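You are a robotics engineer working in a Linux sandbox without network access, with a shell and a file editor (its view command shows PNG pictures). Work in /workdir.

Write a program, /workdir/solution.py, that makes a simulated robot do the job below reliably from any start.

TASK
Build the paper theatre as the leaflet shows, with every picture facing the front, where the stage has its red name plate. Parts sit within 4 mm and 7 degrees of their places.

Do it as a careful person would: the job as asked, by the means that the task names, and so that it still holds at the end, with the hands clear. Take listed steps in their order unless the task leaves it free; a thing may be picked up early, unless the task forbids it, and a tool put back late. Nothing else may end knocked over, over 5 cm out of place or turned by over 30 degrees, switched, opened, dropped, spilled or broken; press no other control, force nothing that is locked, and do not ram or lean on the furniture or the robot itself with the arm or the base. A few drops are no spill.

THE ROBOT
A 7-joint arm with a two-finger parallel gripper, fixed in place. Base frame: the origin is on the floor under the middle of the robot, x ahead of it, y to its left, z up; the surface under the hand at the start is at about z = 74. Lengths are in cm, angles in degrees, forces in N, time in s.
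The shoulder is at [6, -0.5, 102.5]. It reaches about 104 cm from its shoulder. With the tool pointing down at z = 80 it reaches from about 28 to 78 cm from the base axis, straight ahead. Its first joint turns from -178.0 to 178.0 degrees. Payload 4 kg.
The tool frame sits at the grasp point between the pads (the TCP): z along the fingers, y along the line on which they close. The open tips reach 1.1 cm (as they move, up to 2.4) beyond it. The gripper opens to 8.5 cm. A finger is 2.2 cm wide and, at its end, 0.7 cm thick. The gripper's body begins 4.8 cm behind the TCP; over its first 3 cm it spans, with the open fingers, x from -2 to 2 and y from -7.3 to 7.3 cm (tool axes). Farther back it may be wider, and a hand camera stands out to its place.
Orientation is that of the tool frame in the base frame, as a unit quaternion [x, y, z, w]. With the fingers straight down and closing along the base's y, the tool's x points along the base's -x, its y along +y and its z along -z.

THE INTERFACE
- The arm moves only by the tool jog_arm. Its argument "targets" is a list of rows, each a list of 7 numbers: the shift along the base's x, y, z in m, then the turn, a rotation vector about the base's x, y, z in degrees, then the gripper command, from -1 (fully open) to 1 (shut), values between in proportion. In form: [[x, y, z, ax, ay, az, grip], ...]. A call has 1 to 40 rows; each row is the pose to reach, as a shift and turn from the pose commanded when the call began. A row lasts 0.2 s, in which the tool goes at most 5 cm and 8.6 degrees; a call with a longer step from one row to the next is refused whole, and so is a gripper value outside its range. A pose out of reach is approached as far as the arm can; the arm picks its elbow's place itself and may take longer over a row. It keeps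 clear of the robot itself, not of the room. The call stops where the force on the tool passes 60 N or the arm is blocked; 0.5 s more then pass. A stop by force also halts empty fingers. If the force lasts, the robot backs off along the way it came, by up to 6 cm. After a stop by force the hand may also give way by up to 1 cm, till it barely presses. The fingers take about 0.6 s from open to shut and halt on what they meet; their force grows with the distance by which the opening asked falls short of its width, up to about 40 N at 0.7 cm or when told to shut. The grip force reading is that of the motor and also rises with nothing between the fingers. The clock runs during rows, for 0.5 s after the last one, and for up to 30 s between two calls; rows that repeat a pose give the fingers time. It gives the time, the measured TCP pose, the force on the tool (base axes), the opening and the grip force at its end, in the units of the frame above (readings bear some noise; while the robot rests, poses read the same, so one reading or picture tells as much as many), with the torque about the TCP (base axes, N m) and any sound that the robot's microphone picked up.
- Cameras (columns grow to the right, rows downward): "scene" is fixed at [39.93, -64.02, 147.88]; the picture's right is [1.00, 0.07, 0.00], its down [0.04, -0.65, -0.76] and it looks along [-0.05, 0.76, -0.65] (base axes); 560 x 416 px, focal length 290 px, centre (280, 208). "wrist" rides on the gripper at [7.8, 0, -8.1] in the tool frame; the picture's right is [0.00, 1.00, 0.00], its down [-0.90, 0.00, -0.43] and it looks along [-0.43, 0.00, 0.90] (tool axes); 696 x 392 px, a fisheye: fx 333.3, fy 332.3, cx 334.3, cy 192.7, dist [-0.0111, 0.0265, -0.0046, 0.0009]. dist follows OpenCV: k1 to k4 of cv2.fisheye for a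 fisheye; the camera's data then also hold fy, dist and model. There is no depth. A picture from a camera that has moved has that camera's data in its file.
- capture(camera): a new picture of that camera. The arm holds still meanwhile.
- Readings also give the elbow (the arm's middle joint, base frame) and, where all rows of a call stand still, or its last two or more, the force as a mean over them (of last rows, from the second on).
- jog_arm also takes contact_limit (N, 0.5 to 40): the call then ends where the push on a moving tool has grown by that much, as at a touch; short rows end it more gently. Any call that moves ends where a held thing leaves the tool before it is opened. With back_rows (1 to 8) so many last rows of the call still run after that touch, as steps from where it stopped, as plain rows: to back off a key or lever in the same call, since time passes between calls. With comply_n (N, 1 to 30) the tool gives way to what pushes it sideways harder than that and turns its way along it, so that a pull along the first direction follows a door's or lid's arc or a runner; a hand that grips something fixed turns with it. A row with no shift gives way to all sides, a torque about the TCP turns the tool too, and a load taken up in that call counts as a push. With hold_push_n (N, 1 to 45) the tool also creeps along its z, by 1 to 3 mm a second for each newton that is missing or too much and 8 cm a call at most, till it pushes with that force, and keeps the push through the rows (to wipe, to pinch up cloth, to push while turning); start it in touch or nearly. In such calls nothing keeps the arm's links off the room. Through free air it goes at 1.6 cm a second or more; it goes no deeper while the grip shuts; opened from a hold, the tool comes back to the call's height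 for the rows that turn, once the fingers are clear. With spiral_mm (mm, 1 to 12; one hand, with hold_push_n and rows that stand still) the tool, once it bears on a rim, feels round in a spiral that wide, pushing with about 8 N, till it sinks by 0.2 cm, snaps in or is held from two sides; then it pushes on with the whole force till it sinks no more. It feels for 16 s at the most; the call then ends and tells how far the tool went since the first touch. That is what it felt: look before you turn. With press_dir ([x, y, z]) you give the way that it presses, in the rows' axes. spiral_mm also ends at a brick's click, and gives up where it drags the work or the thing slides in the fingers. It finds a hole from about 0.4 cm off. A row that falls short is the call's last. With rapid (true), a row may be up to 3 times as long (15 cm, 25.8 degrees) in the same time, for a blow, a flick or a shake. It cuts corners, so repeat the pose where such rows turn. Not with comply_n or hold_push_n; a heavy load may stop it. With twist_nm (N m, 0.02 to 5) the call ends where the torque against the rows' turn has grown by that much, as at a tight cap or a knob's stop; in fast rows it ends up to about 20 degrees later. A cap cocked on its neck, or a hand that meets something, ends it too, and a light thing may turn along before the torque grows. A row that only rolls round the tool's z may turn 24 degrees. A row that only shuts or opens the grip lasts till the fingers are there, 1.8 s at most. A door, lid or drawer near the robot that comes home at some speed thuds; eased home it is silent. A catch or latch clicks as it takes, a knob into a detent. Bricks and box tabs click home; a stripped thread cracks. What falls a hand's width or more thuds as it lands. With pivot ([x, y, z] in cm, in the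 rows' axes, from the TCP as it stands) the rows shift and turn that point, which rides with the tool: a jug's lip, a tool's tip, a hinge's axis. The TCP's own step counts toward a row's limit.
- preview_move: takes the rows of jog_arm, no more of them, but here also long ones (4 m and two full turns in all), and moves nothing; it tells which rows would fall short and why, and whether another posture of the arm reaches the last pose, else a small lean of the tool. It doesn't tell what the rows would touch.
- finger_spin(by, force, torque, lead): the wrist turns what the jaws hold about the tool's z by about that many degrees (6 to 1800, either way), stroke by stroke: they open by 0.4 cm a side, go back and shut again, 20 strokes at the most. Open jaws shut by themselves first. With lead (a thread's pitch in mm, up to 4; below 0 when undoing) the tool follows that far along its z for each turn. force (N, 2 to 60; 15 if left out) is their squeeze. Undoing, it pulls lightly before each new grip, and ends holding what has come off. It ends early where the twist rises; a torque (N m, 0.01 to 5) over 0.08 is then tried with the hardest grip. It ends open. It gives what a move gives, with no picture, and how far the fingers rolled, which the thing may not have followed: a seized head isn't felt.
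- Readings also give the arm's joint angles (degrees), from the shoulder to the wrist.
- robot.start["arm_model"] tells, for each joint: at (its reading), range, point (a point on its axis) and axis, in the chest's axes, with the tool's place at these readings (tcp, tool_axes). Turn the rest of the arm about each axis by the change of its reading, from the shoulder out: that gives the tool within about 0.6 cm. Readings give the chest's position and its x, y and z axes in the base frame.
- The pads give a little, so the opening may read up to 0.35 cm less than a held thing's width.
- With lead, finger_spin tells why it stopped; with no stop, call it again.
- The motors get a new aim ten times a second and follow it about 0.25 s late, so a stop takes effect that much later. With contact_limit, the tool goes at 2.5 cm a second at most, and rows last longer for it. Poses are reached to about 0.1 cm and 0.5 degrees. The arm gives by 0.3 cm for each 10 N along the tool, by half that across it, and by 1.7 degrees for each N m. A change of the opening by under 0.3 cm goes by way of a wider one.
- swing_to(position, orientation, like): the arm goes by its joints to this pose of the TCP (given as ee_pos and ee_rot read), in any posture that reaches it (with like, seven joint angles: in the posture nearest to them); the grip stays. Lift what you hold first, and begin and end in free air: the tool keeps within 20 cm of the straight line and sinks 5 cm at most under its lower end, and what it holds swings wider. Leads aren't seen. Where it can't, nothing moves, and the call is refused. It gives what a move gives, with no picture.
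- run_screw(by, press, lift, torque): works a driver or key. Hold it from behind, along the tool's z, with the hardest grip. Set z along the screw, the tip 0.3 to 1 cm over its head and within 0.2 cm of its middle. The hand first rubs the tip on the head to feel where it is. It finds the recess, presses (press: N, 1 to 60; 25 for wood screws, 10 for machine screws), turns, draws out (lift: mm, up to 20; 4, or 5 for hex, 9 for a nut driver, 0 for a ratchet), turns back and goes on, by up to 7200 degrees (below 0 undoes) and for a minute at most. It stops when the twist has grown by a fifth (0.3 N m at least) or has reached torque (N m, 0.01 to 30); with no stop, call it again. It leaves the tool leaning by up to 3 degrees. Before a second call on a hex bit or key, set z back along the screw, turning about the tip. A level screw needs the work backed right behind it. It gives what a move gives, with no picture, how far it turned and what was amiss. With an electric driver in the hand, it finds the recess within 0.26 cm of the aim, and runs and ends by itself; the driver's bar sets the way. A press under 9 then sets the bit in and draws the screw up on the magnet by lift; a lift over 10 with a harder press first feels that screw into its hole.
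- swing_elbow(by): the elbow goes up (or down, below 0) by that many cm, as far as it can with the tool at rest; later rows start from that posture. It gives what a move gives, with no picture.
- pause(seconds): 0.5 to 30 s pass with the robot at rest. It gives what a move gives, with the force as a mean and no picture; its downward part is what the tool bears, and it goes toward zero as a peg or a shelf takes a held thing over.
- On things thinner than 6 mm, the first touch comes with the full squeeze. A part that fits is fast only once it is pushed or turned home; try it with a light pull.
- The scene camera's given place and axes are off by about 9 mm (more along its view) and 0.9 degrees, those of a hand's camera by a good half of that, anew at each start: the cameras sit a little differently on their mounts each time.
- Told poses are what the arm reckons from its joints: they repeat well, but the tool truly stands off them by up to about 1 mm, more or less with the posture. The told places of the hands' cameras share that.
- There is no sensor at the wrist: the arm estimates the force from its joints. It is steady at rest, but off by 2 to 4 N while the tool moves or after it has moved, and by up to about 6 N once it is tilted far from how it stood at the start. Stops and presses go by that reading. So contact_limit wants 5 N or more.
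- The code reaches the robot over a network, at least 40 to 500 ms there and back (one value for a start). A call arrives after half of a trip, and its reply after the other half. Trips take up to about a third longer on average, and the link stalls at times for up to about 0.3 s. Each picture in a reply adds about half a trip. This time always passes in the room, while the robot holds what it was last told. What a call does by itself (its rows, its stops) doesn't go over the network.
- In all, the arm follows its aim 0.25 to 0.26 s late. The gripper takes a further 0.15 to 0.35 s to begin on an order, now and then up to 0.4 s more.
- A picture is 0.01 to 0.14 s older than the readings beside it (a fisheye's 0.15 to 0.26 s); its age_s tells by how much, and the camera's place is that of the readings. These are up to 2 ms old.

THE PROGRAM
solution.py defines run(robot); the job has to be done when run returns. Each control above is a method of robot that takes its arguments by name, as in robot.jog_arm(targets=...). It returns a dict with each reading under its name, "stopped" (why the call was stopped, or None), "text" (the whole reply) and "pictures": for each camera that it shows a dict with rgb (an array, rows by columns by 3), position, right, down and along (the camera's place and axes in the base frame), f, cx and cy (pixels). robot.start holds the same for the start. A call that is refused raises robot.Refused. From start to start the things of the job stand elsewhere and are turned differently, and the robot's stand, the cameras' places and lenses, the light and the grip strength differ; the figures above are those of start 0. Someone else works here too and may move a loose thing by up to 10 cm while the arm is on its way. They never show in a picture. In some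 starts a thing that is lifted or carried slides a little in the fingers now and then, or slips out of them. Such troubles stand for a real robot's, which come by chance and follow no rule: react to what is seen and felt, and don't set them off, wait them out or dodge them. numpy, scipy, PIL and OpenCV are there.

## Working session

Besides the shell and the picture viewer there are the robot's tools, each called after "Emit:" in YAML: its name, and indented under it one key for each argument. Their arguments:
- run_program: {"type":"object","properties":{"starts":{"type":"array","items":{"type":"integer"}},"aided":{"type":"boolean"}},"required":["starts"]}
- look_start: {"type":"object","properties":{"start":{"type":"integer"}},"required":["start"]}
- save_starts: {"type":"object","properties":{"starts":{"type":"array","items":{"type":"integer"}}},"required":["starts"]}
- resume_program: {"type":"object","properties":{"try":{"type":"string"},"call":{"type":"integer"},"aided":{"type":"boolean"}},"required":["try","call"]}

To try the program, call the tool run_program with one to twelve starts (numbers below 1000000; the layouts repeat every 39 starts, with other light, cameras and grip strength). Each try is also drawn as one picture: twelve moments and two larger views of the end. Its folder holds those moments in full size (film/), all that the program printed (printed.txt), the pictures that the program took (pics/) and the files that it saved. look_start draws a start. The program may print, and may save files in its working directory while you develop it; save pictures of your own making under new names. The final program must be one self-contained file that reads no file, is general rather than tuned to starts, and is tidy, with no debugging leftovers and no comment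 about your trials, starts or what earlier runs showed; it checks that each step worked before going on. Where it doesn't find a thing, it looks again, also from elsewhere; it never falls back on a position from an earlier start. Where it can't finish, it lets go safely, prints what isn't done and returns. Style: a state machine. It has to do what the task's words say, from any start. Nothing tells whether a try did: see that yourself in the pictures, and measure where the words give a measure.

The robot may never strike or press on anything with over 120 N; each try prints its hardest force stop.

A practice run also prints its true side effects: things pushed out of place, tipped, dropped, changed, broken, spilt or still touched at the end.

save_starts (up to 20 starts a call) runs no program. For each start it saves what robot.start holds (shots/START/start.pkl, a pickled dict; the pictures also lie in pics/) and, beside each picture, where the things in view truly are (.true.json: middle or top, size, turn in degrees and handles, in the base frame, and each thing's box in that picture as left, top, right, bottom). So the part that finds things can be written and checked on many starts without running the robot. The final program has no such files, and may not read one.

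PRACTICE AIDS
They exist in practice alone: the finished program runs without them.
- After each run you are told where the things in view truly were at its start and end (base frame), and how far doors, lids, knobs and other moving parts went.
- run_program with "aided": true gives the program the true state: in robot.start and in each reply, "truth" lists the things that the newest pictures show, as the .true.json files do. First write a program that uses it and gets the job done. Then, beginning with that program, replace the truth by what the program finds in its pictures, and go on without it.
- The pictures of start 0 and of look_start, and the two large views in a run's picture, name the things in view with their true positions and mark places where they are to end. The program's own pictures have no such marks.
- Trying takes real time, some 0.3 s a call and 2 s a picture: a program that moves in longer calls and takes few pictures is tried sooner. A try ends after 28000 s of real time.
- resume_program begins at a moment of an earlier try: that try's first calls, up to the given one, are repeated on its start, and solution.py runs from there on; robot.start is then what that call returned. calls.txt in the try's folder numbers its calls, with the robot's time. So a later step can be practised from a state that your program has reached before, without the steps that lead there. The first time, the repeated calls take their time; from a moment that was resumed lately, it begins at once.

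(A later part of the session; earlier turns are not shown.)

```bash
cd /workdir && cat src/a_core.py src/b_kit.py
```

```text
from collections import Counter
from functools import cache
from itertools import chain, product

import cv2
import numpy as np
from scipy.ndimage import gaussian_filter1d, maximum_filter1d, uniform_filter1d
from scipy.spatial import cKDTree
from scipy.spatial.transform import Rotation

# ------------------------------------------------------------------ poses
# A pose is a 4 x 4 matrix.  Lengths are in cm, angles in degrees.


def pose(shift=(0, 0, 0), turn=(0, 0, 0)):
    """The pose with this shift and this rotation vector."""
    T = np.eye(4)
    T[:3, :3] = cv2.Rodrigues(np.radians(np.asarray(turn, float)))[0]
    T[:3, 3] = shift
    return T


def flat(x, y, z, yaw):
    return pose((x, y, z), (0, 0, yaw))


def inv(T):
    out = np.eye(4)
    out[:3, :3] = T[:3, :3].T
    out[:3, 3] = -T[:3, :3].T @ T[:3, 3]
    return out


def at(T, points):
    return np.asarray(points, float) @ T[:3, :3].T + T[:3, 3]


def turn_of(T):
    return Rotation.from_matrix(T[:3, :3]).as_rotvec(degrees=True)


def yaw_of(T):
    return float(np.degrees(np.arctan2(T[1, 0], T[0, 0])))


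def wrap(angle):
    return (angle + 180) % 360 - 180


def heading(angle):
    return np.array([np.cos(np.radians(angle)), np.sin(np.radians(angle))])


def unit(v):
    v = np.asarray(v, float)
    return v / (np.linalg.norm(v, axis=-1, keepdims=True) + 1e-12)


def bilinear(image, uv):
    """The image's values at these pixel places, for any shape of uv."""
    spots = np.asarray(uv, np.float32).reshape(-1, 2)
    count = len(spots)
    spots = np.pad(spots, ((0, -count % 512 + 512), (0, 0))).reshape(-1, 512, 2)
    values = cv2.remap(image, spots, None, cv2.INTER_LINEAR, borderMode=cv2.BORDER_REPLICATE)
    return values.reshape(-1, *image.shape[2:])[:count].reshape(np.shape(uv)[:-1] + image.shape[2:])


# ------------------------------------------------------------------ shapes


class Prism:
    """An outline in the x-z plane, drawn out along y and set at `place` in its owner's frame."""

    CELL = 0.05
    RIM = 2.0

    def __init__(self, outline, thickness, place=None):
        outline = np.array(outline, float)
        ahead = np.roll(outline, -1, 0)
        if np.sum(outline[:, 0] * ahead[:, 1] - ahead[:, 0] * outline[:, 1]) < 0:
            outline = outline[::-1]
        self.outline = outline
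        self.place = np.eye(4) if place is None else place
        self.low = np.insert(outline.min(0), 1, -thickness / 2)
        self.high = np.insert(outline.max(0), 1, thickness / 2)
        self.corners = np.array(list(product(*zip(self.low, self.high))))
        self.field = None if len(outline) == 4 else self._field()

    def _cells(self, xz):
        return (xz - self.low[::2] + self.RIM) / self.CELL

    def _field(self):
        columns, rows = np.ceil(self._cells(self.high[::2] + self.RIM)).astype(int) + 1
        mask = np.zeros((rows, columns), np.uint8)
        cv2.fillPoly(mask, [np.round(self._cells(self.outline) * 16).astype(np.int32)], 1, shift=4)
        outside, inside = (cv2.distanceTransform(m, cv2.DIST_L2, 5) for m in (1 - mask, mask))
        return (outside - inside) * self.CELL

    def inplane(self, points):
        """Signed distance of points from the outline, seen along y."""
        return bilinear(self.field, self._cells(points[..., ::2]))

    def distance(self, points):
        """Signed distance of points, given in the prism's own frame."""
        gaps = np.maximum(self.low - points, points - self.high)
        if self.field is not None:
            beyond = np.linalg.norm(np.maximum(gaps[..., ::2], 0), axis=-1)
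            inplane = self.inplane(points)
            gaps = np.stack([np.where(beyond > 0, np.maximum(inplane, beyond), inplane), gaps[..., 1]], -1)
        return np.linalg.norm(np.maximum(gaps, 0), axis=-1) + np.minimum(gaps.max(-1), 0)

    def blocks(self, eye, points, margin):
        """Which of the sight lines from the eye to the points pass through the prism."""
        span = points - eye
        span = np.where(np.abs(span) < 1e-9, 1e-9, span)
        a, b = (self.low - margin - eye) / span, (self.high + margin - eye) / span
        enter = np.maximum(np.minimum(a, b).max(1), 0)
        leave = np.minimum(np.maximum(a, b).min(1), 1 - (0.3 + 2 * margin) / np.linalg.norm(span, axis=1))
        hit = enter < leave
        if self.field is not None and hit.any():
            steps = enter[hit, None] + (leave - enter)[hit, None] * np.linspace(0, 1, 7)
            probes = eye + steps[..., None] * span[hit, None]
            hit[hit] = (self.inplane(probes) < margin).any(1)
        return hit

    def edges(self, step, faces_only=False):
        """Sample points of the edges, as rows for `line`."""
        rows = []
        corners = np.insert(self.outline, 1, 0, axis=1)
        sides = np.roll(corners, -1, 0) - corners
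        normals = unit(np.cross((0, -1, 0), -sides))
        for i, (corner, side, normal) in enumerate(zip(corners, sides, normals)):
            for y in (self.low[1], self.high[1]):
                start, face = corner + (0, y, 0), (0, np.sign(y), 0)
                rows.append(line(start, start + side, step, face, face if faces_only else normal))
            if not faces_only and np.cross(sides[i - 1], side)[1] < 0:
                rows.append(line(corner + (0, self.low[1], 0), corner + (0, self.high[1], 0), step,
                                 normal, normals[i - 1]))
        return shifted(self.place, np.concatenate(rows))


def box(x, y, z):
    """A block that spans these three ranges."""
    outline = [(x[0], z[0]), (x[1], z[0]), (x[1], z[1]), (x[0], z[1])]
    return Prism(outline, abs(y[1] - y[0]), pose((0, (y[0] + y[1]) / 2, 0)))


def line(start, end, step, face=(0, 0, 1), other_face=(0, 0, 1), groove=False):
    """Samples of an edge.  Each holds its place, its direction, the normals of the two faces
    that meet there, and whether it is a dark groove rather than a step in colour."""
    start, end = np.array(start, float), np.array(end, float)
    count = int(round(np.linalg.norm(end - start) / step))
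    rows = np.zeros((count, 5, 3))
    rows[:, 0] = start + (end - start) * (np.arange(count)[:, None] + 0.5) / max(count, 1)
    rows[:, 1], rows[:, 2], rows[:, 3], rows[:, 4] = unit(end - start), face, other_face, groove
    return rows


def shifted(T, edges):
    out = edges.copy()
    out[:, :4] = edges[:, :4] @ T[:3, :3].T
    out[:, 0] += T[:3, 3]
    return out


class Thing:
    """A rigid thing.  It stands in the room, or rides on a carrier (a board, the stage, the hand)."""

    def __init__(self, name, solids, edges):
        self.name, self.solids, self.edges = name, solids, edges
        self.carrier = None
        self.local = None

    @property
    def pose(self):
        if self.local is None or self.carrier is None:
            return self.local
        base = self.carrier.pose
        return None if base is None else base @ self.local

    def put(self, T, carrier=None):
        self.carrier = carrier
        self.local = T if carrier is None else inv(carrier.pose) @ T

    def placed_solids(self):
        return [(solid, self.pose @ solid.place) for solid in self.solids]


def top_of(thing):
    return at(thing.pose, thing.solids[0].corners)[:, 2].max()


def displacement(thing, T, other):
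    """How far the thing's corners move, at the most, from one pose to the other."""
    return np.linalg.norm(at(T, thing.solids[0].corners) - at(other, thing.solids[0].corners), axis=1).max()


# ------------------------------------------------------------------ the kit
# Stage, boards and cards share their axes: x to the right as seen from the front, y to the
# back, z up.  A card's origin is the middle of its tab's lower edge.  A beam's origin is its
# middle, and its x runs from the end with the crest's slot to the far end.

TABLE_Z = 74.0
STAGE_SIZE = (20.8, 16.8, 2.6)
BOARD_SIZE = (24.0, 26.0, 0.8)
HOLDER_HEIGHT = 1.1
CARD_THICKNESS = 0.2
TAB = 1.4
WING_TOP = 12.4
BEAM_SIZE = (14.2, 1.2, 2.2)
BEAM_NOTCHES = (-5.7, 0.1, 2.9, 5.7)
BEAM_SLOT = -4.3
NOTCH_DEPTH = 1.0
SLOT_DEPTH = 0.85
CREST_TAB = 0.6
BEAM_X, BEAM_Y = 8.2, 1.3
LEAFLET_SIZE = (42.0, 30.6)
LEAFLET_SLOPE = 60.0
LEAFLET_PICTURES = [(-15.2, 22.2, 4.4), (-5.1, 21.8, 4.2), (5.1, 21.8, 4.4), (15.4, 22.2, 2.8), (-15.2, 13.3, 2.8),
                    (-5.1, 13.4, 3.0), (5.1, 13.3, 3.2), (15.3, 13.0, 2.8), (-15.2, 4.7, 2.9), (-2.6, 4.8, 3.6),
                    (12.7, 5.0, 4.3)]


def mirrored(half):
    return half + [(-x, z) for x, z in half[::-1] if x]


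def tab_side(half_width):
    return [(half_width - 0.25, 0), (half_width, 0.25), (half_width, TAB)]


def tabbed(body, half_width):
    """The outline of a body, given from its right shoulder round to its left one, with its tab."""
    return tab_side(half_width) + body + [(-x, z) for x, z in tab_side(half_width)[::-1]]


def flipped(outline):
    return [(-x, z) for x, z in outline]


def top_with_beam_seats(half_width):
    return [(half_width, 12.8), (9.15, 12.8), (8.9, WING_TOP), (7.5, WING_TOP), (7.25, 12.8)]


FOUNTAIN = tabbed(mirrored([(2.03, TAB), (2.03, 2.5), (1.9, 2.65), (1.88, 3.9), (1.7, 4.9), (1.35, 5.8),
                            (0.95, 6.45), (0.5, 6.78), (0, 6.88)]), 1.2)
ARMCHAIR = tabbed(mirrored([(1.72, TAB), (1.8, 2.25), (1.72, 2.65), (1.95, 3.15), (2.05, 4.05), (1.9, 4.5),
                            (1.52, 4.7), (1.48, 5.35), (1.2, 5.95), (0.65, 6.3), (0, 6.4)]), 1.2)
URN = tabbed(mirrored([(1.7, TAB), (1.7, 1.88), (0.6, 1.88), (0.5, 2.1), (1.1, 2.65), (1.35, 3.9), (1.7, 4.45),
                       (1.8, 5.05), (1.6, 5.65), (1.1, 6.1), (0.5, 6.3), (0, 6.35)]), 1.2)
DANCER = tabbed([(1.7, TAB), (1.7, 1.88), (0.3, 1.88), (0.3, 2.4), (1.25, 3.1), (1.2, 3.5), (0.95, 3.8)]
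                + mirrored([(1.6, 4.05), (1.8, 4.45), (1.55, 4.85), (0.55, 5.15), (0.6, 5.9), (1.15, 6.65),
                            (0.6, 7.65), (0.3, 7.8)])
                + [(-0.45, 3.7), (-0.45, 1.88), (-1.7, 1.88), (-1.7, TAB)], 1.2)
LAMPS = [(x + 0.92 * np.cos(a), 2.83 + 0.92 * np.sin(a))
         for x in (5.4, 2.7, 0, -2.7, -5.4) for a in np.linspace(0.05, np.pi - 0.05, 6)]
FOOTLIGHTS = tabbed([(6.6, TAB), (6.6, 2.88)] + LAMPS + [(-6.6, 2.88), (-6.6, TAB)], 4.5)
BACKDROP = tabbed(mirrored([(9.5, TAB)] + top_with_beam_seats(9.5)), 6.0)
TREE = tabbed([(1.6, TAB), (2.05, 2.0), (2.2, 2.7), (1.95, 3.4), (1.4, 3.85), (0.7, 3.98), (-0.2, 3.6), (-0.2, 5.8),
               (0.4, 6.1), (0.7, 6.7), (0.65, 7.25), (1.5, 7.7), (1.85, 8.5), (1.8, 9.25), (2.6, 9.75),
               (2.95, 10.7), (2.7, 11.65), (2.1, 12.2), (1.4, WING_TOP), (-2.22, WING_TOP), (-2.22, TAB)], 1.6)
COLUMN = tabbed([(1.62, TAB), (1.62, 2.8), (1.02, 2.8), (1.02, 10.2), (1.82, 11.2), (1.82, WING_TOP),
                 (-2.2, WING_TOP), (-2.2, TAB)], 1.6)
ARCH = mirrored([(3.0, 10.65), (5.5, 9.35), (6.8, 7.1), (6.8, TAB), (7.1, TAB), (7.1, 0.25), (7.35, 0), (9.05, 0),
                 (9.3, 0.25), (9.3, TAB), (9.8, TAB)] + top_with_beam_seats(9.8))
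CREST = mirrored([(7.25, 0), (7.58, CREST_TAB), (9.4, CREST_TAB), (9.4, 2.1), (2.2, 3.8), (1.25, 4.8)])

# In the leaflet's order: name, outline, board, place on the board, length of its holder,
# place on the stage, and the middle and length of each of its slots there.
FIGURES, SCENERY = "figure board", "scenery board"
CARD_TABLE = [
    ("fountain", FOUNTAIN, FIGURES, (-1.0, -8.5), 3.6, (0.0, 4.2), [(0, 2.4)]),
    ("armchair", ARMCHAIR, FIGURES, (-7.4, -8.5), 3.6, (-2.6, 1.4), [(0, 2.4)]),
    ("flower urn", URN, FIGURES, (-1.0, -2.5), 3.6, (2.6, 1.4), [(0, 2.4)]),
    ("footlights", FOOTLIGHTS, FIGURES, (-4.2, 3.5), 10.2, (0.0, -7.2), [(0, 9.0)]),
    ("dancer", DANCER, FIGURES, (-7.4, -2.5), 3.6, (0.0, -1.6), [(0, 2.4)]),
    ("backdrop", BACKDROP, SCENERY, (0.0, 10.2), 13.2, (0.0, 7.0), [(0, 12.0)]),
    ("left tree", TREE, SCENERY, (-5.5, -3.4), 4.4, (-7.2, 4.2), [(0, 3.2)]),
    ("right tree", flipped(TREE), SCENERY, (5.5, -3.4), 4.4, (7.2, 4.2), [(0, 3.2)]),
    ("left column", COLUMN, SCENERY, (-5.5, -10.2), 4.4, (-7.2, 1.4), [(0, 3.2)]),
    ("right column", flipped(COLUMN), SCENERY, (5.5, -10.2), 4.4, (7.2, 1.4), [(0, 3.2)]),
    ("arch", ARCH, SCENERY, (0.0, 3.4), 19.8, (0.0, -4.4), [(-8.2, 2.2), (8.2, 2.2)]),
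    ("crest", CREST, FIGURES, (0.0, 10.0), 12.0, (0.0, BEAM_Y + BEAM_SLOT), []),
]
BEAM_Z = STAGE_SIZE[2] - TAB + WING_TOP - NOTCH_DEPTH + BEAM_SIZE[2] / 2


def slab(size):
    return box((-size[0] / 2, size[0] / 2), (-size[1] / 2, size[1] / 2), (0, size[2]))


class Slot:
    """A slot that holds a card upright.  `floor` is the pose of the middle of its floor on its carrier."""

    def __init__(self, x, y, top, length, depth):
        self.floor, self.length, self.depth = pose((x, y, top - depth)), length + 0.1, depth
        self.groove = line((x - length / 2 + 0.2, y, top - 0.12), (x + length / 2 - 0.2, y, top - 0.12), 0.4, groove=True)


def make_card(name, outline, board, rack, holder, seat, tabs):
    solid = Prism(outline, CARD_THICKNESS)
    edges = solid.edges(0.45, faces_only=True)
    card = Thing(name, [solid], edges[edges[:, 0, 2] > TAB + 0.05])
    card.outline = solid.edges(0.3, faces_only=True)
    card.faces = [pose((0, side * CARD_THICKNESS / 2, 0), (-90 * side, 0, 0)) for side in (-1, 1)]
    card.symmetric = np.allclose(sorted(solid.outline[:, 0]), sorted(-solid.outline[:, 0]))
    grid = np.array(list(product(np.arange(-10, 10, 0.25), [0], np.arange(0, 13, 0.25))))
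    card.spots = grid[solid.inplane(grid) < -0.2]
    card.board = board
    card.rack = pose((*rack, BOARD_SIZE[2]))
    card.holder = box((rack[0] - holder / 2, rack[0] + holder / 2), (rack[1] - 0.81, rack[1] + 0.81),
                      (BOARD_SIZE[2], BOARD_SIZE[2] + HOLDER_HEIGHT))
    card.rack_slots = [Slot(rack[0] + x, rack[1], BOARD_SIZE[2] + HOLDER_HEIGHT, length, HOLDER_HEIGHT)
                       for x, length in tabs or [(0, holder)]]
    card.seat_slots = [Slot(seat[0] + x, seat[1], STAGE_SIZE[2], length, TAB) for x, length in tabs]
    card.seat = pose((*seat, STAGE_SIZE[2] - TAB if tabs else BEAM_Z + BEAM_SIZE[2] / 2 - SLOT_DEPTH - CREST_TAB))
    card.seat_depth = TAB if tabs else SLOT_DEPTH
    return card


def make_beam(name):
    end, side, top = np.array(BEAM_SIZE) / 2
    block = box((-end, end), (-side, side), (-top, top))
    edges = block.edges(0.1)
    beam = Thing(name, [block], edges[(np.abs(edges[:, 1, 0]) < 0.5) | (np.arange(len(edges)) % 4 == 0)])
    cuts = [(x, -1, NOTCH_DEPTH) for x in BEAM_NOTCHES] + [(BEAM_SLOT, 1, SLOT_DEPTH)]
    grooves = [line((x, y * side, z * (top - 0.3)), (x, y * side, z * (top - depth + 0.1)), 0.1, (0, y, 0), (0, y, 0), True)
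               for x, z, depth in cuts for y in (-1, 1)]
    grooves += [line((x, 0.2 - side, z * (top - 0.1)), (x, side - 0.2, z * (top - 0.1)), 0.1, (0, 0, z), (0, 0, z), True)
                for x, z, depth in cuts]
    beam.grooves, beam.slot = np.concatenate(grooves), grooves[-1]
    beam.outline = block.edges(0.3)
    beam.faces = [pose((0, 0, top)), pose((0, -side, 0), (90, 0, 0))]
    return beam


def make_leaflet(margin=1.2):
    """The leaflet with a margin round it.  Its origin is the middle of its lower edge, on the table."""
    width, height = LEAFLET_SIZE
    side = width / 2 + margin
    outline = [(-side, 0), (side, 0), (side, height + margin), (-side, height + margin)]
    return Thing("leaflet", [Prism(outline, 2 * margin, pose(turn=(LEAFLET_SLOPE - 90, 0, 0)))], None)


class World:
    """What the robot believes about the things of the job."""

    def __init__(self):
        self.cards = [make_card(*row) for row in CARD_TABLE]
        self.card = {card.name: card for card in self.cards}
        self.crest = self.card["crest"]
        self.stage = Thing("stage", [slab(STAGE_SIZE)], slab(STAGE_SIZE).edges(0.4))
        self.boards = {}
        for name in (FIGURES, SCENERY):
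            own = [card for card in self.cards if card.board == name]
            solids = [slab(BOARD_SIZE)] + [card.holder for card in own]
            board = self.boards[name] = Thing(name, solids, np.concatenate([s.edges(0.6) for s in solids]))
            for card in own:
                card.board = card.carrier = board
                card.local = card.rack
        self.beams = [make_beam("first beam"), make_beam("second beam")]
        self.leaflet = make_leaflet()
        self.table = Thing("table", [], None)
        self.table.put(np.eye(4))
        self.slabs, self.parts = [self.stage, *self.boards.values()], self.cards + self.beams
        self.things = [*self.slabs, *self.parts, self.leaflet]

    def slots(self):
        """Every slot, with its carrier and the card that it is meant for."""
        return [(slot, carrier, card) for card in self.cards
                for carrier, slots in ((self.stage, card.seat_slots), (card.board, card.rack_slots)) for slot in slots]

    def solids(self, but=()):
        return [pair for thing in self.things if thing.pose is not None and thing not in but
                for pair in thing.placed_solids()]

    def riders(self, thing):
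        return [other for other in self.things if other.carrier is thing]

    def hiders(self, thing):
        """A function that gives all solids as they would stand with this thing at a pose."""
        riders = self.riders(thing)
        others = self.solids(but=[thing, *riders])
        own = [(solid, solid.place) for solid in thing.solids]
        own += [(solid, rider.local @ solid.place) for rider in riders for solid in rider.solids]
        return lambda T: others + [(solid, T @ place) for solid, place in own]

    def edges(self, thing):
        """The edges that show where the stage or a board is, in its own frame.  The stage's cards may lean."""
        rows = np.concatenate([thing.edges] + [shifted(rider.local, rider.edges) for rider in self.riders(thing)])
        if thing is not self.stage:
            return rows
        grooves = [slot.groove for card in self.cards if card.carrier is not thing for slot in card.seat_slots]
        return np.concatenate([rows[rows[:, 0, 2] < STAGE_SIZE[2] + 2.0], *grooves])


# ------------------------------------------------------------------ the hand

FULL_OPENING = 8.53


def tip_reach(opening):
    """How far the finger tips stand beyond the TCP."""
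    return np.sqrt(5.715 ** 2 - (opening / 2 - 0.52) ** 2) - 3.28


PALM = ((-2.0, 2.0), (-4.0, 4.0), (-9.0, -4.8))
WRIST_BLOCKS = [((-4.2, 4.2), (-4.2, 4.2), (-24.0, -8.0)), ((3.0, 10.0), (-2.0, 2.0), (-12.0, -7.0)),
                ((3.0, 8.8), (-4.8, 4.8), (-18.0, -13.0)), ((-6.2, -3.0), (-2.0, 2.0), (-13.0, -8.0))]


def finger_blocks(opening):
    """Both fingers with their links, as blocks in the tool frame: ranges of x, y and z."""
    half, tip = opening / 2, tip_reach(opening)
    knuckles = np.linspace((half + 2.55, tip - 5.1), (5.55 + 0.08 * opening, -6.3 - 0.28 * opening), 4)
    blocks = [((-1.1, 1.1), (half, half + 0.7), (tip - 1.2, tip)), ((-1.1, 1.1), (half, half + 1.25), (tip - 4.6, tip - 0.9))]
    blocks += [((-1.9, 1.9), (y - 2.5, y + 0.7), (z - 1.3, z + 0.7)) for y, z in knuckles]
    return blocks + [(x, (-y[1], -y[0]), z) for x, y, z in blocks]
```

```bash
cd /workdir && cat src/g_job.py | head -420
```

```text
# ------------------------------------------------------------------ the job


class Unfinished(Exception):
    """The job cannot go on."""


class Moved(Exception):
    """A thing is not where it was seen before."""


def camera_pose(eye, yaw, lean=(0, 0)):
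    """The tool's pose that puts the wrist camera at this place."""
    T = tool_pose((0, 0, 0), yaw, lean)
    return pose(np.asarray(eye) - at(T, told_mount()[:3, 3])) @ T


def round_shoulder(radius, angle, z):
    return np.append(SHOULDER[:2] + radius * heading(angle), z)


def middle_of(thing):
    return at(thing.pose @ thing.solids[0].place, thing.solids[0].corners).mean(0)[:2]


SURVEYS = [[camera_pose(round_shoulder(36, angle, 126), angle - 25) for angle in (62, 36, 10, -18)],
           [camera_pose(round_shoulder(33, angle, 114), angle - 15) for angle in (-35, -10, 15, 40, 65)],
           [camera_pose(round_shoulder(46, angle, 126), angle - 180, 25 * heading(angle)) for angle in (62, 36, 10, -18)]]
SEARCH_GRID = [round_shoulder(radius, angle, 0)[:2] for radius in (45, 63) for angle in range(-40, 61, 20)]

# Where to aim at one try after another: along a slot and across it.
CARD_AIMS = [(0, 0), (0, 0), (0, 0.15), (0, -0.15), (0.45, 0), (-0.45, 0), (0.9, 0), (-0.9, 0), (0, 0.32), (0, -0.32),
             (1.35, 0), (-1.35, 0), (0.45, 0.15), (-0.45, 0.15), (0.45, -0.15), (-0.45, -0.15), (0, 0.5), (0, -0.5)]
CREST_AIMS = [(0, 0), (0, 0), (0, 0.12), (0, -0.12), (0.3, 0), (-0.3, 0), (0, 0), (0, 0.25), (0, -0.25)]
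BEAM_AIMS = [(0, 0), (0, 0), (0, 0.3), (0, -0.3), (0.2, 0), (-0.2, 0), (0, 0.6), (0, -0.6)]

# The way into a slot's mouth: across it, and over its rim.  A beam has to gather cards that lean.
CARD_WIGGLE = [(0, 0.1), (0, -0.03), (0.11, -0.1), (-0.11, -0.2), (0.11, -0.3), (0, -0.42)]
BEAM_WIGGLE = [(0, 0.1), (0, -0.03), (0.45, -0.1), (-0.45, -0.2), (0.2, -0.3), (0, -0.42)]


class Job:
    """The state machine.  Each state is a method that does its step, checks it and returns the next state."""

    def __init__(self, robot):
        self.arm, self.world = Arm(robot), World()
        for card in self.world.cards:
            card.grasps = face_grasps(card)
        first, second = self.world.beams
        first.grasps = second.grasps = beam_grasps(first)
        self.views, self.tries = [], Counter()
        self.lost = {}
        self.calibrated = self.goal_seen = False
        self.transfer = self.held = self.origin = self.failure = None
        self.misses = 0

    # ---------------------------------------------------------- getting about

    def count(self, what, limit):
        """Counts a try and gives how many came before it.  Too many end the job."""
        self.tries[what] += 1
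        if self.tries[what] > limit:
            raise Unfinished(f"could not {what}")
        return self.tries[what] - 1

    def safe_height(self, T):
        """The TCP's height at which the hand, turned like this, and its load pass over everything."""
        world, tops = self.world, [TABLE_Z + 14.0]
        for solid, place in world.solids(but=[world.leaflet, self.held]):
            tops.append(at(place, solid.corners)[:, 2].max())
        points = hand_cloud(2.0)[0]
        if self.held:
            points = np.concatenate([points, at(self.held.local, self.held.solids[0].corners)])
        return max(tops) + 2.5 + T[2, 3] - at(T, points)[:, 2].min()

    def overhead(self, T):
        """The way from a pose straight up to the safe height."""
        line = plumb_line(T, self.safe_height(T)) or [within_reach(T, 0.5)]
        return plumb_line(T, self.safe_height(line[-1])) or line

    def travel(self, T):
        """Climbs, and crosses over to above this pose."""
        climb, end = self.overhead(self.arm.pose), self.overhead(T)[-1]
        self.arm.move(*climb, climb[-1], end)
        self.arm.lift_elbow()

    def descend(self, T):
        line = [P for P in plumb_line(T, self.arm.pose[2, 3] - 1.0)[::-1] if P[2, 3] > T[2, 3] + 1.0]
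        self.arm.move(*line, within_reach(T))

    def withdraw(self):
        """Takes the hand up and back toward the robot."""
        here = self.arm.pose
        home = turned_like(here, round_shoulder(42, bearing(here), max(here[2, 3], 96)))
        self.travel(home)
        self.arm.move(raised(home, max(112 - home[2, 3], 0)))

    def look_round(self, place):
        """Pictures of a place from all sides.  They also set right the stage and the boards near it."""
        arm, world, views = self.arm, self.world, []
        obstacles, yaws = Obstacles(world, self.held), bearing(tool_pose((*place, 97), 0)) - np.arange(30, 360, 60)
        for yaw in yaws if arm.reading["joint angles"][6] > 0 else yaws[::-1]:
            T = self.overhead(camera_pose((*(place - 13 * heading(yaw)), TABLE_Z + 32), yaw))[-1]
            while obstacles.clearance(within_reach(T, 0.6), FULL_OPENING) < 0.55:
                T = raised(T, 2.0)
            if not views:
                self.travel(T)
                if not self.held:
                    arm.set_fingers(FULL_OPENING)
            arm.move(within_reach(T, 0.6))
            views.append(arm.look())
        for slab in world.slabs:
            if np.linalg.norm(middle_of(slab) - place) < 30:
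                found = refit(world, slab, views, 1.0)
                if convincing(found):
                    slab.put(found.pose)
        return views

    def locate(self, slab, view, focus):
        """Corrects the pose of the stage or a board by a picture, and tells whether that showed it."""
        for shift in (0, 2.5):
            found = refit(self.world, slab, [view], shift, focus)
            if convincing(found):
                slab.put(found.pose)
                return True
        return False

    # ---------------------------------------------------------- getting to know the table

    def survey(self):
        attempt = self.count("find all the parts", 2 * len(SURVEYS))
        first, *others = SURVEYS[attempt % len(SURVEYS)]
        self.withdraw()
        self.arm.set_fingers(0)
        self.arm.swing(first)
        self.arm.move(first)
        self.views = [self.arm.look()] + self.views[:4 * bool(attempt % len(SURVEYS))]
        for T in others:
            self.arm.move(T)
            self.views.insert(0, self.arm.look())
        return self.find_parts if self.calibrated else self.calibrate_camera

    def calibrate_camera(self):
        arm, world, stage, close = self.arm, self.world, self.world.stage, []
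        found = find_slab(world, stage, self.views, calibrated=False)
        if found.match < 0.55:
            return self.survey
        stage.put(found.pose)
        x, y = stage.pose[:2, 3]
        angle = bearing(tool_pose((x, y, 90), 0))
        self.travel(tool_pose((x, y, 93), angle - 45))
        for z, opening, yaws in ((93, FULL_OPENING, (-45, -135, -225, -315)), (84, 1.0, (-315, -225, -135, -45))):
            arm.set_fingers(opening)
            for yaw in yaws:
                arm.move(within_reach(tool_pose((x, y, z), angle + yaw), 0.6))
                close.append(arm.look())
                if len(close) == 4 and find_slab(world, stage, close, calibrated=False).match < 0.5:
                    return self.survey
        found = calibrate(arm.mount, world.edges(stage), stage.pose, close + self.views, world.hiders(stage))
        if found.match < 0.62:
            arm.mount[:] = told_mount()
            return self.survey
        stage.put(found.pose)
        self.views += close[:4]
        self.calibrated = True
        return self.find_parts

    def find_parts(self):
        world, views = self.world, self.views
        for slab in world.slabs:
            found = Fit(None) if slab.pose is None else refit(world, slab, nearest(views, slab.pose[:3, 3], 3), 2.0)
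            if not convincing(found):
                found = find_slab(world, slab, views)
            if found.match < 0.48:
                return self.survey
            slab.put(raised(found.pose, TABLE_Z - found.pose[2, 3]))
        world.leaflet.put(find_leaflet(world, views).pose)
        for beam in world.beams:
            if beam.pose is None:
                found = find_beam(world, beam, views)
                if found.match < 0.4:
                    return self.survey
                beam.put(found.pose)
        return self.choose

    # ---------------------------------------------------------- picking up

    def choose(self):
        if self.failure:
            return self.finish
        if self.lost:
            return self.search
        if all(part.carrier is self.world.stage for part in self.world.parts):
            return self.inspect
        self.transfer = next_transfer(self.world)
        if self.transfer:
            return self.approach
        self.count("find room for the hand at the next part", 2)
        for part in self.world.parts:
            if part.carrier in (None, self.world.table):
                self.lose(part)
        return self.search if self.lost else self.survey

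    def sight(self, thing, views):
        """Corrects the pose of the thing to be picked up by the latest pictures."""
        world = self.world
        if thing in world.beams:
            found = refit_beam(world, thing, views)
            if not convincing(found, 0.4):
                raise Moved(thing)
            thing.put(found.pose, thing.carrier)
        elif thing.carrier is world.table:
            found = refit_stray(world, thing, views, (0.3, 0.1, 0.3, 0.5, 3.0, 0.5))
            if convincing(found, 0.6):
                thing.put(found.pose, thing.carrier)
        elif not self.locate(thing.carrier, views[-1], thing.local[:3, 3]):
            raise Moved(thing.carrier)

    def approach(self):
        thing, grasp, arm = self.transfer.thing, self.transfer.grasp, self.arm
        self.count(f"pick up the {thing.name}", 16)
        planned = thing.pose
        self.travel(planned @ grasp.entry)
        arm.set_fingers(self.transfer.pick_opening)
        views = [arm.look()]
        self.sight(thing, views)
        if displacement(thing, thing.pose, planned) > 1.0:
            return self.choose
        T = thing.pose @ grasp.entry
        if thing.carrier is self.world.table:
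            self.descend(backed_off(thing, T, self.transfer.pick_opening))
        else:
            self.descend(raised(T, top_of(thing) + 1.0 - at(T, (0, 0, 2.4))[2]))
        self.sight(thing, views + [arm.look()])
        return self.grip

    def grip(self):
        thing, grasp, arm = self.transfer.thing, self.transfer.grasp, self.arm
        T, tips = thing.pose @ grasp.entry, (0, 0, 2.0)
        back = arm.pose[:3, 3] - T[:3, 3] if thing.carrier is self.world.table else (0, 0, arm.pose[2, 3] - T[2, 3])
        way = [arm.followable(within_reach(pose(part * np.array(back)) @ T), tips) for part in (0.85, 0.4, 0)]
        if grasp.on_rim:
            least, most = self.pinch_rims(way), grasp.width + 1.0
        elif arm.feel(*way):
            arm.set_fingers(0)
            least, most = 0.45 * grasp.width, grasp.width + 0.35
        else:
            raise Blocked()
        if not least < arm.width < most:
            arm.set_fingers(max(self.transfer.pick_opening, arm.width + 0.8))
            self.distrust_grasp()
            raise Moved(thing)
        shift = (inv(arm.pose) @ T)[:3, 3] * (1, 0, 1)
        self.origin, self.held, self.misses = (thing.carrier, thing.local, arm.pose), thing, 0
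        thing.carrier, thing.local, arm.least_width = arm, pose(shift) @ inv(grasp.tool), least
        return self.lift

    def pinch_rims(self, way):
        """Finds the ground by touch and shuts the fingers gently along it.  Gives the least width that shows a hold."""
        arm, width, T = self.arm, self.transfer.grasp.width, way[-1]
        arm.feel(*way, raised(T, -0.8), limit=7.0, step=0.25)
        if arm.pose[2, 3] > T[2, 3] + 0.3:
            raise Blocked()
        growth = (tip_reach(width) - tip_reach(arm.width)) * -T[2, 2]
        arm.move(raised(arm.pose, max(growth - 0.04, T[2, 3] - 0.3 - arm.pose[2, 3], 0)))
        arm.set_fingers(width + 0.35, width + 0.35)
        for opening in (width - 0.45, width - 0.77, width - 1.09):
            arm.set_fingers(*[opening] * 3)
            if arm.width > opening + 0.15:
                break
        return opening + 0.08

    def distrust_grasp(self):
        """Has a loose card taken in another way next time."""
        thing, failed = self.transfer.thing, self.transfer.grasp
        for grasp in thing.grasps if thing.carrier is self.world.table else ():
            if np.linalg.norm((grasp.tool - failed.tool)[:3, 3]) < 0.7:
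                grasp.cost += 2.5

    def lift(self):
        arm, (carrier, place, _) = self.arm, self.origin
        arm.move(within_reach(raised(arm.pose, 2.0)), step=0.5)
        view = arm.look()
        if carrier in self.world.slabs and self.held in self.world.cards:
            found = refit(self.world, carrier, [view], focus=place[:3, 3])
            if found.match < 0.35 or found.pose[2, 3] > TABLE_Z + 0.6:
                return self.lower_back
        return self.carry if self.check_hold(view) and self.hold_suits() else self.lower_back

    def check_hold(self, view):
        """Corrects how the held thing sits in the hand, where the camera can see that.  Tells whether all is well."""
        thing = self.held
        if thing in self.world.cards and not self.transfer.grasp.on_rim:
            return True
        found = refit_held(self.world, thing, view)
        if found.match > 0.45:
            thing.local = inv(view.tool) @ found.pose
        return found.match > 0.36 or self.tries[f"pick up the {thing.name}"] % 3 == 0

    def hold_suits(self):
        """Whether the hand has room at the goal, with the thing held as it is."""
        transfer, tool = self.transfer, inv(self.held.local)
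        change = inv(transfer.grasp.tool) @ tool
        if np.linalg.norm(change[:3, 3]) < 0.8 and np.linalg.norm(turn_of(change)) < 8:
            return True
        obstacles = Obstacles(self.world, self.held)
        cost, opening = berth(transfer.goal.pose @ tool, transfer.grasp.width, RELEASE_SLACKS, obstacles)
        transfer.release_opening = opening or transfer.release_opening
        return np.isfinite(cost)

    # ---------------------------------------------------------- setting down

    def target(self):
        """Where the held thing is to go, in its carrier's frame, as things stand and after the misses so far."""
        world, goal, local = self.world, self.transfer.goal, self.transfer.goal.local
        if self.held is world.crest and goal.final:
            left, right = sorted((at(beam.local, (BEAM_SLOT, 0, 0)) for beam in world.beams), key=lambda slot: slot[0])
            between = flat(*(left + right)[:2] / 2, 0, np.degrees(np.arctan2(*(right - left)[1::-1])))
            local = between @ pose(-local[:3, 3] * (1, 1, 0)) @ local
        return pose((*self.aims()[self.misses], 0)) @ local

    def aims(self):
        return BEAM_AIMS if self.held in self.world.beams else CREST_AIMS if self.held is self.world.crest else CARD_AIMS

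    def tool_at(self, local, height=0.0):
        """The tool's pose that has the held thing this high over a pose in its carrier's frame."""
        T = raised(self.transfer.goal.carrier.pose @ local @ inv(self.held.local), height)
        return self.arm.followable(within_reach(T), self.held.local[:3, 3])

    def look_at_goal(self):
        goal, view = self.transfer.goal, self.arm.look()
        self.check_hold(view)
        self.goal_seen = goal.carrier is self.world.table or self.locate(goal.carrier, view, goal.local[:3, 3])
        if goal.final:
            follow_beams(self.world, view)

    def carry(self):
        goal = self.transfer.goal
        self.travel(goal.pose @ inv(self.held.local))
        self.look_at_goal()
        if goal.depth and not self.goal_seen and self.count(f"see where the {self.held.name} goes", 12) % 2 == 0:
            raise Moved(goal.carrier)
        if not self.hold_suits():
            return self.put_back
        self.descend(self.tool_at(self.target(), goal.depth + 3.0))
        return self.align

    def align(self):
        depth = self.transfer.goal.depth
        for gap in (0.8, 0.35) if depth else (0.8,):
            self.look_at_goal()
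            if not self.arm.feel(self.tool_at(self.target(), depth + gap)):
                return self.note_miss if depth else self.release
        self.look_at_goal()
        return self.insert if depth else self.set_down

    def set_down(self):
        self.arm.feel(self.tool_at(self.target(), -0.4), limit=6.0, step=0.25)
        return self.release

    def insert(self):
        arm, thing, goal, target = self.arm, self.held, self.transfer.goal, self.target()
        way = [self.tool_at(pose((0, across, 0)) @ target, goal.depth + height)
               for across, height in (BEAM_WIGGLE if thing in self.world.beams else CARD_WIGGLE)]
        arm.feel(*way, self.tool_at(target, -0.1), limit=11.0, step=0.25)
        short = thing.pose[2, 3] - (goal.carrier.pose @ target)[2, 3]
        if short > max(goal.depth - 0.6, 0.35):
            return self.note_miss
        if goal.final and (thing in self.world.beams or thing is self.world.crest):
            arm.feel(self.tool_at(goal.local, max(short, 0) + 0.1), step=0.15)
        return self.release

    def note_miss(self):
        arm, transfer = self.arm, self.transfer
        arm.move(within_reach(raised(arm.pose, 2.2)), step=0.7)
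        self.misses += 1
        if self.misses == len(self.aims()):
            return self.put_back
        if not self.goal_seen:
            return self.carry
        unseen = self.held in self.world.cards and not transfer.grasp.on_rim
        return self.gauge if unseen and self.misses % 5 == 1 else self.align

    def gauge(self):
        """Touches down beside the slot, to learn how far the card has slid in the fingers."""
        arm, card, goal = self.arm, self.held, self.transfer.goal
        beside, surface = pose((0, -0.55, 0)) @ self.target(), goal.pose[2, 3] + goal.depth
        arm.feel(self.tool_at(beside, card.pose[2, 3] - goal.pose[2, 3]))
        if not arm.feel(self.tool_at(beside, goal.depth - 1.0), limit=7.0, step=0.25):
            card.put(raised(card.pose, surface - card.pose[2, 3]), arm)
        arm.move(self.tool_at(beside, goal.depth + 1.5), step=0.7)
        return self.align

    def let_go(self, opening, carrier, local):
        """Opens the fingers in two steps, so that the thing stays as it stands, and lifts them clear of it."""
        arm, thing = self.arm, self.held
        self.held, arm.least_width = None, 0.0
        loose = max(arm.width, self.transfer.grasp.width) + 0.35
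        thing.carrier, thing.local = carrier, local
        arm.set_fingers(loose, loose, loose, max(opening, loose + 0.35))
        if self.transfer.grasp.on_rim:
            arm.move(within_reach(backed_off(thing, arm.pose, arm.width)), step=1.0)
        arm.move(*plumb_line(arm.pose, max(top_of(thing) + 4.5, arm.pose[2, 3] + 1.0)), step=2.0)

    def release(self):
        world, transfer, thing = self.world, self.transfer, self.held
        self.let_go(transfer.release_opening, transfer.goal.carrier, transfer.goal.local)
        if self.origin[0] is world.table or thing in world.cards and not transfer.goal.final:
            return self.lose(thing)
        return self.verify if transfer.goal.final else self.choose

    def verify(self):
        arm, world, stage, thing = self.arm, self.world, self.world.stage, self.transfer.thing
        near_side = np.sign(at(inv(stage.pose), SHOULDER)[:2] - thing.local[:2, 3])
        aside = near_side * ((5, 0) if thing in world.beams else (0, 8))
        for place in (thing.local[:2, 3] + aside, thing.local[:2, 3] - aside):
            self.travel(turned_like(arm.pose, at(stage.pose, (*place, 16))))
            view = arm.look()
```

```bash
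cd /workdir && sed -n '420,560p' src/g_job.py; cat src/d_arm.py
```

```text
            view = arm.look()
            self.locate(stage, view, (*place, 8))
            found = refit_seated(world, thing, [view])
            if found.count > 12 and found.match > 0.55:
                thing.put(found.pose, stage)
                follow_beams(world, view)
                return self.choose
        return self.lose(thing)

    # ---------------------------------------------------------- mishaps

    def lose(self, thing, places=()):
        """Has a thing searched for: at these places or where it should be, and then all over the table."""
        places = list(places) or [middle_of(thing)]
        self.lost[thing] = places + sorted(SEARCH_GRID, key=lambda place: np.linalg.norm(place - places[0]))
        return self.search

    def search(self):
        world, (thing, places) = self.world, next(iter(self.lost.items()))
        if not places:
            raise Unfinished(f"could not find the {thing.name}")
        self.count(f"keep track of the {thing.name}", 40)
        place = places.pop(0)
        found = find_again(world, thing, self.look_round(place), place)
        if found.match < 0.5:
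            return self.search
        if thing in world.slabs:
            thing.put(found.pose)
        else:
            settle(world, thing, found.pose)
        if np.linalg.norm(middle_of(thing) - place) > 9:
            places.insert(0, middle_of(thing))
            return self.search
        del self.lost[thing]
        return self.carry if self.held else self.choose

    def note_slip(self):
        """The thing has fallen somewhere on the way from where it was taken."""
        thing, self.held = self.held, None
        here, origin = self.arm.pose[:2, 3], self.origin[2][:2, 3]
        length = np.linalg.norm(origin - here)
        thing.put(None)
        self.lost.clear()
        places = [here + unit(origin - here) * min(back, length) for back in np.arange(4, length + 18, 18)]
        return self.lose(thing, places + [self.transfer.goal.pose[:2, 3]])

    def retreat(self):
        """After a touch where none was expected, the hand goes up and the step is begun anew."""
        arm = self.arm
        self.count("move freely", 10)
        if not self.held and arm.width < 1.0:
            arm.set_fingers(1.2)
        arm.move(within_reach(raised(arm.pose, 2.0)), step=1.0)
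        if self.lost:
            return self.search
        if self.held:
            return self.carry
        if not self.transfer:
            return self.survey
        thing = self.transfer.thing
        self.distrust_grasp()
        return self.lose(thing.board if thing in self.world.cards and thing.carrier is thing.board else thing)

    def put_back(self):
        """Takes the held thing back to where it was picked up."""
        self.travel(self.origin[2])
        self.descend(raised(self.origin[2], 4.0))
        return self.lower_back

    def lower_back(self):
        thing, (carrier, local, tool) = self.held, self.origin
        self.arm.feel(tool, limit=8.0, step=0.35)
        self.let_go(self.transfer.pick_opening, carrier, local)
        self.lose(thing)
        return self.choose

    # ---------------------------------------------------------- the end

    def inspect(self):
        """A last look from all round, at the parts that only rest on others.  One that is off is set anew."""
        world = self.world
        self.count("keep the roof on", 3)
        views = self.look_round(middle_of(world.stage))
        for part in (*world.beams, world.crest):
            found = find_again(world, part, views, middle_of(part))
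            if found.match < 0.5:
                self.lose(part, [middle_of(world.stage)])
            else:
                settle(world, part, found.pose)
        return self.finish if all(part.carrier is world.stage for part in world.parts) and not self.lost else self.choose

    def give_up(self):
        """Puts back what is held or, failing that, lets go of it where it touches something."""
        arm = self.arm
        self.lost.clear()
        self.tries["give up"] += 1
        if self.held and self.tries["give up"] == 1:
            return self.put_back
        if self.held:
            self.held.put(None)
            self.held, arm.least_width = None, 0.0
            arm.feel(raised(arm.pose, TABLE_Z + 2.4 - arm.pose[2, 3]), limit=6.0)
            arm.set_fingers(arm.width + 1.5)
        return self.finish

    def finish(self):
        world = self.world
        try:
            self.withdraw()
        except (Blocked, self.arm.robot.Refused):
            print("The hand could not be taken clear.")
        left = [part.name for part in world.parts if part.carrier is not world.stage]
        if self.failure:
            print(f"Stopped: {self.failure}. Not in place: {', '.join(left) or 'nothing that is known'}.")
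        else:
            print("The theatre is built.")

    def work(self, state):
        while state:
            try:
                state = state()
            except Slipped:
                state = self.note_slip
            except Moved as moved:
                state = self.lose(*moved.args)
            except (Blocked, self.arm.robot.Refused):
                state = self.retreat
            except Unfinished as reason:
                self.failure = self.failure or reason
                state = self.give_up


def run(robot):
    job = Job(robot)
    job.work(job.survey)


# ------------------------------------------------------------------ the arm

DOWN = pose(turn=(0, 180, 0))
SHOULDER = np.array([5.96, -0.54, 102.48])
WRIST_BACK = 30.95
UPPER_ARM, FOREARM = 42.07, 31.44
REACH = 72.9


def tool_pose(place, yaw, lean=(0, 0)):
    """The tool pointing down, turned by yaw, with its tip then swung toward the level vector `lean`."""
    return pose(place, (lean[1], -lean[0], 0)) @ pose(turn=(0, 0, yaw)) @ DOWN


def lean_and_yaw(T):
    level = T[:2, 2]
    lean = unit(level) * np.degrees(np.arctan2(np.linalg.norm(level), -T[2, 2]))
    return lean, yaw_of(pose(turn=(-lean[1], lean[0], 0)) @ T @ DOWN)


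def raised(T, height):
    return pose((0, 0, height)) @ T


def wrist_of(T):
    """The wrist's place as seen from the shoulder."""
    return T[:3, 3] - WRIST_BACK * T[:3, 2] - SHOULDER


def bearing(T):
    x, y, _ = wrist_of(T)
    return float(np.degrees(np.arctan2(y, x)))


def joints_for(T):
    """The joint angles that reach this pose with the elbow up."""
    wrist = wrist_of(T)
    span = min(np.linalg.norm(wrist), UPPER_ARM + FOREARM - 1e-3)
    corner = lambda a, b, opposite: np.degrees(np.arccos(np.clip((a * a + b * b - opposite ** 2) / (2 * a * b), -1, 1)))
    shoulder = np.degrees(np.arctan2(np.hypot(*wrist[:2]), wrist[2])) - corner(UPPER_ARM, span, FOREARM)
    elbow = 180 - corner(UPPER_ARM, FOREARM, span)
    R = (inv(pose(turn=(0, 0, bearing(T))) @ pose(turn=(0, shoulder + elbow, 0))) @ T)[:3, :3]
    twist, bend, roll = np.degrees([np.arctan2(R[1, 2], R[0, 2]), np.arccos(np.clip(R[2, 2], -1, 1)),
                                    np.arctan2(R[2, 1], -R[2, 0])])
    return [float(angle) for angle in (bearing(T), shoulder, 0, elbow, -twist, bend, wrap(180 - roll))]


def strain(T):
    """How awkward this pose is for the arm; infinite where it is out of reach."""
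    _, _, _, elbow, twist, bend, roll = joints_for(T)
    total = 0.0
    for value, easy, limit in ((np.linalg.norm(wrist_of(T)), 69.5, REACH), (elbow, 125, 140), (bend, 100, 113),
                               (-bend, -35, -14), (abs(twist), 60, 110), (abs(roll), 145, 169)):
        if value > limit:
            return np.inf
        total += 2 * (max(value - easy, 0) / (limit - easy)) ** 2
    return total


def within_reach(T, spare=0.0):
    """This pose with the tool leant outward as far as the arm needs it to be."""
    outward = unit(T[:2, 3] - SHOULDER[:2])
    for _ in range(60):
        if np.linalg.norm(wrist_of(T)) <= REACH + 0.2 - spare and joints_for(T)[5] <= 114 - 5 * spare:
            break
        T = pose(T[:3, 3], (0.75 * outward[1], -0.75 * outward[0], 0)) @ pose(-T[:3, 3]) @ T
    return T


def plumb_line(T, height):
    """Poses from this one straight up to a height of the TCP."""
    rise = height - T[2, 3]
    parts = np.linspace(0, rise, int(rise / 4.4) + 2)[1:] if rise > 0 else []
    return [within_reach(raised(T, part), min(part / 15, 0.7)) for part in parts]


def turned_like(T, place):
    """The tool pointing down at a place, with the yaw that it has at T or the nearest that the last joint allows."""
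    level = tool_pose(place, lean_and_yaw(T)[1])
    roll = joints_for(T)[6] + wrap(joints_for(level)[6] - joints_for(T)[6])
    return level @ pose(turn=(0, 0, roll - np.clip(roll, -160, 160)))


class Blocked(Exception):
    """The arm met something, or fell short of its goal."""


class Slipped(Exception):
    """The held thing has left the fingers."""


class Arm:
    """Moves the tool between poses and keeps the last readings."""

    DEAD_BAND = 0.45

    def __init__(self, robot):
        self.robot, self.reading = robot, robot.start
        self.grip = -1.0
        self.least_width = 0.0
        self.mount = told_mount()

    @property
    def pose(self):
        T = pose(self.reading["ee_pos"])
        T[:3, :3] = Rotation.from_quat(self.reading["ee_rot"]).as_matrix()
        return T

    @property
    def width(self):
        return self.reading["width"]

    def take(self, reading):
        """Keeps a reply, and checks that what was held is still there."""
        self.reading = reading
        if self.least_width and self.width < self.least_width:
            self.least_width = 0.0
            raise Slipped()

    def look(self):
        picture = self.robot.capture(camera="wrist")["pictures"]["wrist"]
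        tool = self.pose
        tool[:3, :3] = told_tool_axes(picture)
        return View(picture, tool, self.width, self.mount)

    def path(self, goals, step, turn_step):
        """Poses on the way through the goals, rolling the way round that the last joint allows."""
        poses, here = [], self.pose
        for goal in goals:
            (lean, yaw), (new_lean, new_yaw) = lean_and_yaw(here), lean_and_yaw(goal)
            turn = wrap(new_yaw - yaw)
            if abs(turn) > 12 or np.linalg.norm(goal[:3, 3] - here[:3, 3]) > 8:
                roll = joints_for(goal)[6] - joints_for(here)[6] + wrap(bearing(goal) - bearing(here))
                turn = roll + wrap(turn - roll)
            shift, sway = goal[:3, 3] - here[:3, 3], new_lean - lean
            swept = np.hypot(turn, np.linalg.norm(sway)) * (1 + np.linalg.norm([lean, new_lean], axis=1).max() / 250)
            count = int(np.ceil(max(np.linalg.norm(shift) / step, swept / turn_step, 1e-3)))
            poses += [tool_pose(here[:3, 3] + share * shift, yaw + share * turn, lean + share * sway)
                      for share in np.arange(1, count + 1) / count]
            here = goal
        return poses

    def jog(self, poses, **options):
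        """Runs through these poses and tells whether nothing stopped the tool."""
        origin = self.pose
        for first in range(0, len(poses), 40):
            part = poses[first:first + 40]
            rows = [[*((T[:3, 3] - origin[:3, 3]) / 100).tolist(), *turn_of(T @ inv(origin)).tolist(), self.grip] for T in part]
            self.take(self.robot.jog_arm(targets=rows, **options))
            origin = part[-1]
            if self.reading["stopped"]:
                return False
            if np.linalg.norm(self.pose[:3, 3] - origin[:3, 3]) > 1.5:
                raise Blocked()
        return True

    def move(self, *goals, step=4.5):
        """Goes through the goals in free air, and comes to rest."""
        poses = self.path(goals, step, 8.0)
        if not self.jog(poses + poses[-1:] * 2):
            raise Blocked()

    def feel(self, *goals, limit=10.0, step=0.5):
        """Goes slowly through the goals, and tells whether it got there without a touch."""
        poses = self.path(goals, step, 4.0)
        return self.jog(poses + poses[-1:], contact_limit=limit)

    def followable(self, goal, point):
        """The goal without a turn too small for the joints to follow, but with this point of the tool in its place."""
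        if np.linalg.norm(turn_of(goal @ inv(self.pose))) < self.DEAD_BAND:
            return pose(at(goal, point) - at(self.pose, point)) @ self.pose
        return goal

    def set_fingers(self, *openings):
        """Brings the fingers to these openings, one after the other."""
        rows = [[0.0] * 6 + [float(1 - 2 * min(opening / FULL_OPENING, 1))] for opening in openings]
        self.grip = rows[-1][6]
        self.take(self.robot.jog_arm(targets=rows))

    def swing(self, T):
        """Goes to a pose in free air, into the posture with the elbow up."""
        self.take(self.robot.swing_to(position=T[:3, 3].tolist(), like=joints_for(T),
                                      orientation=Rotation.from_matrix(T[:3, :3]).as_quat().tolist()))

    def lift_elbow(self):
        if abs(self.reading["joint angles"][2]) > 30:
            self.take(self.robot.swing_elbow(by=15.0))
```

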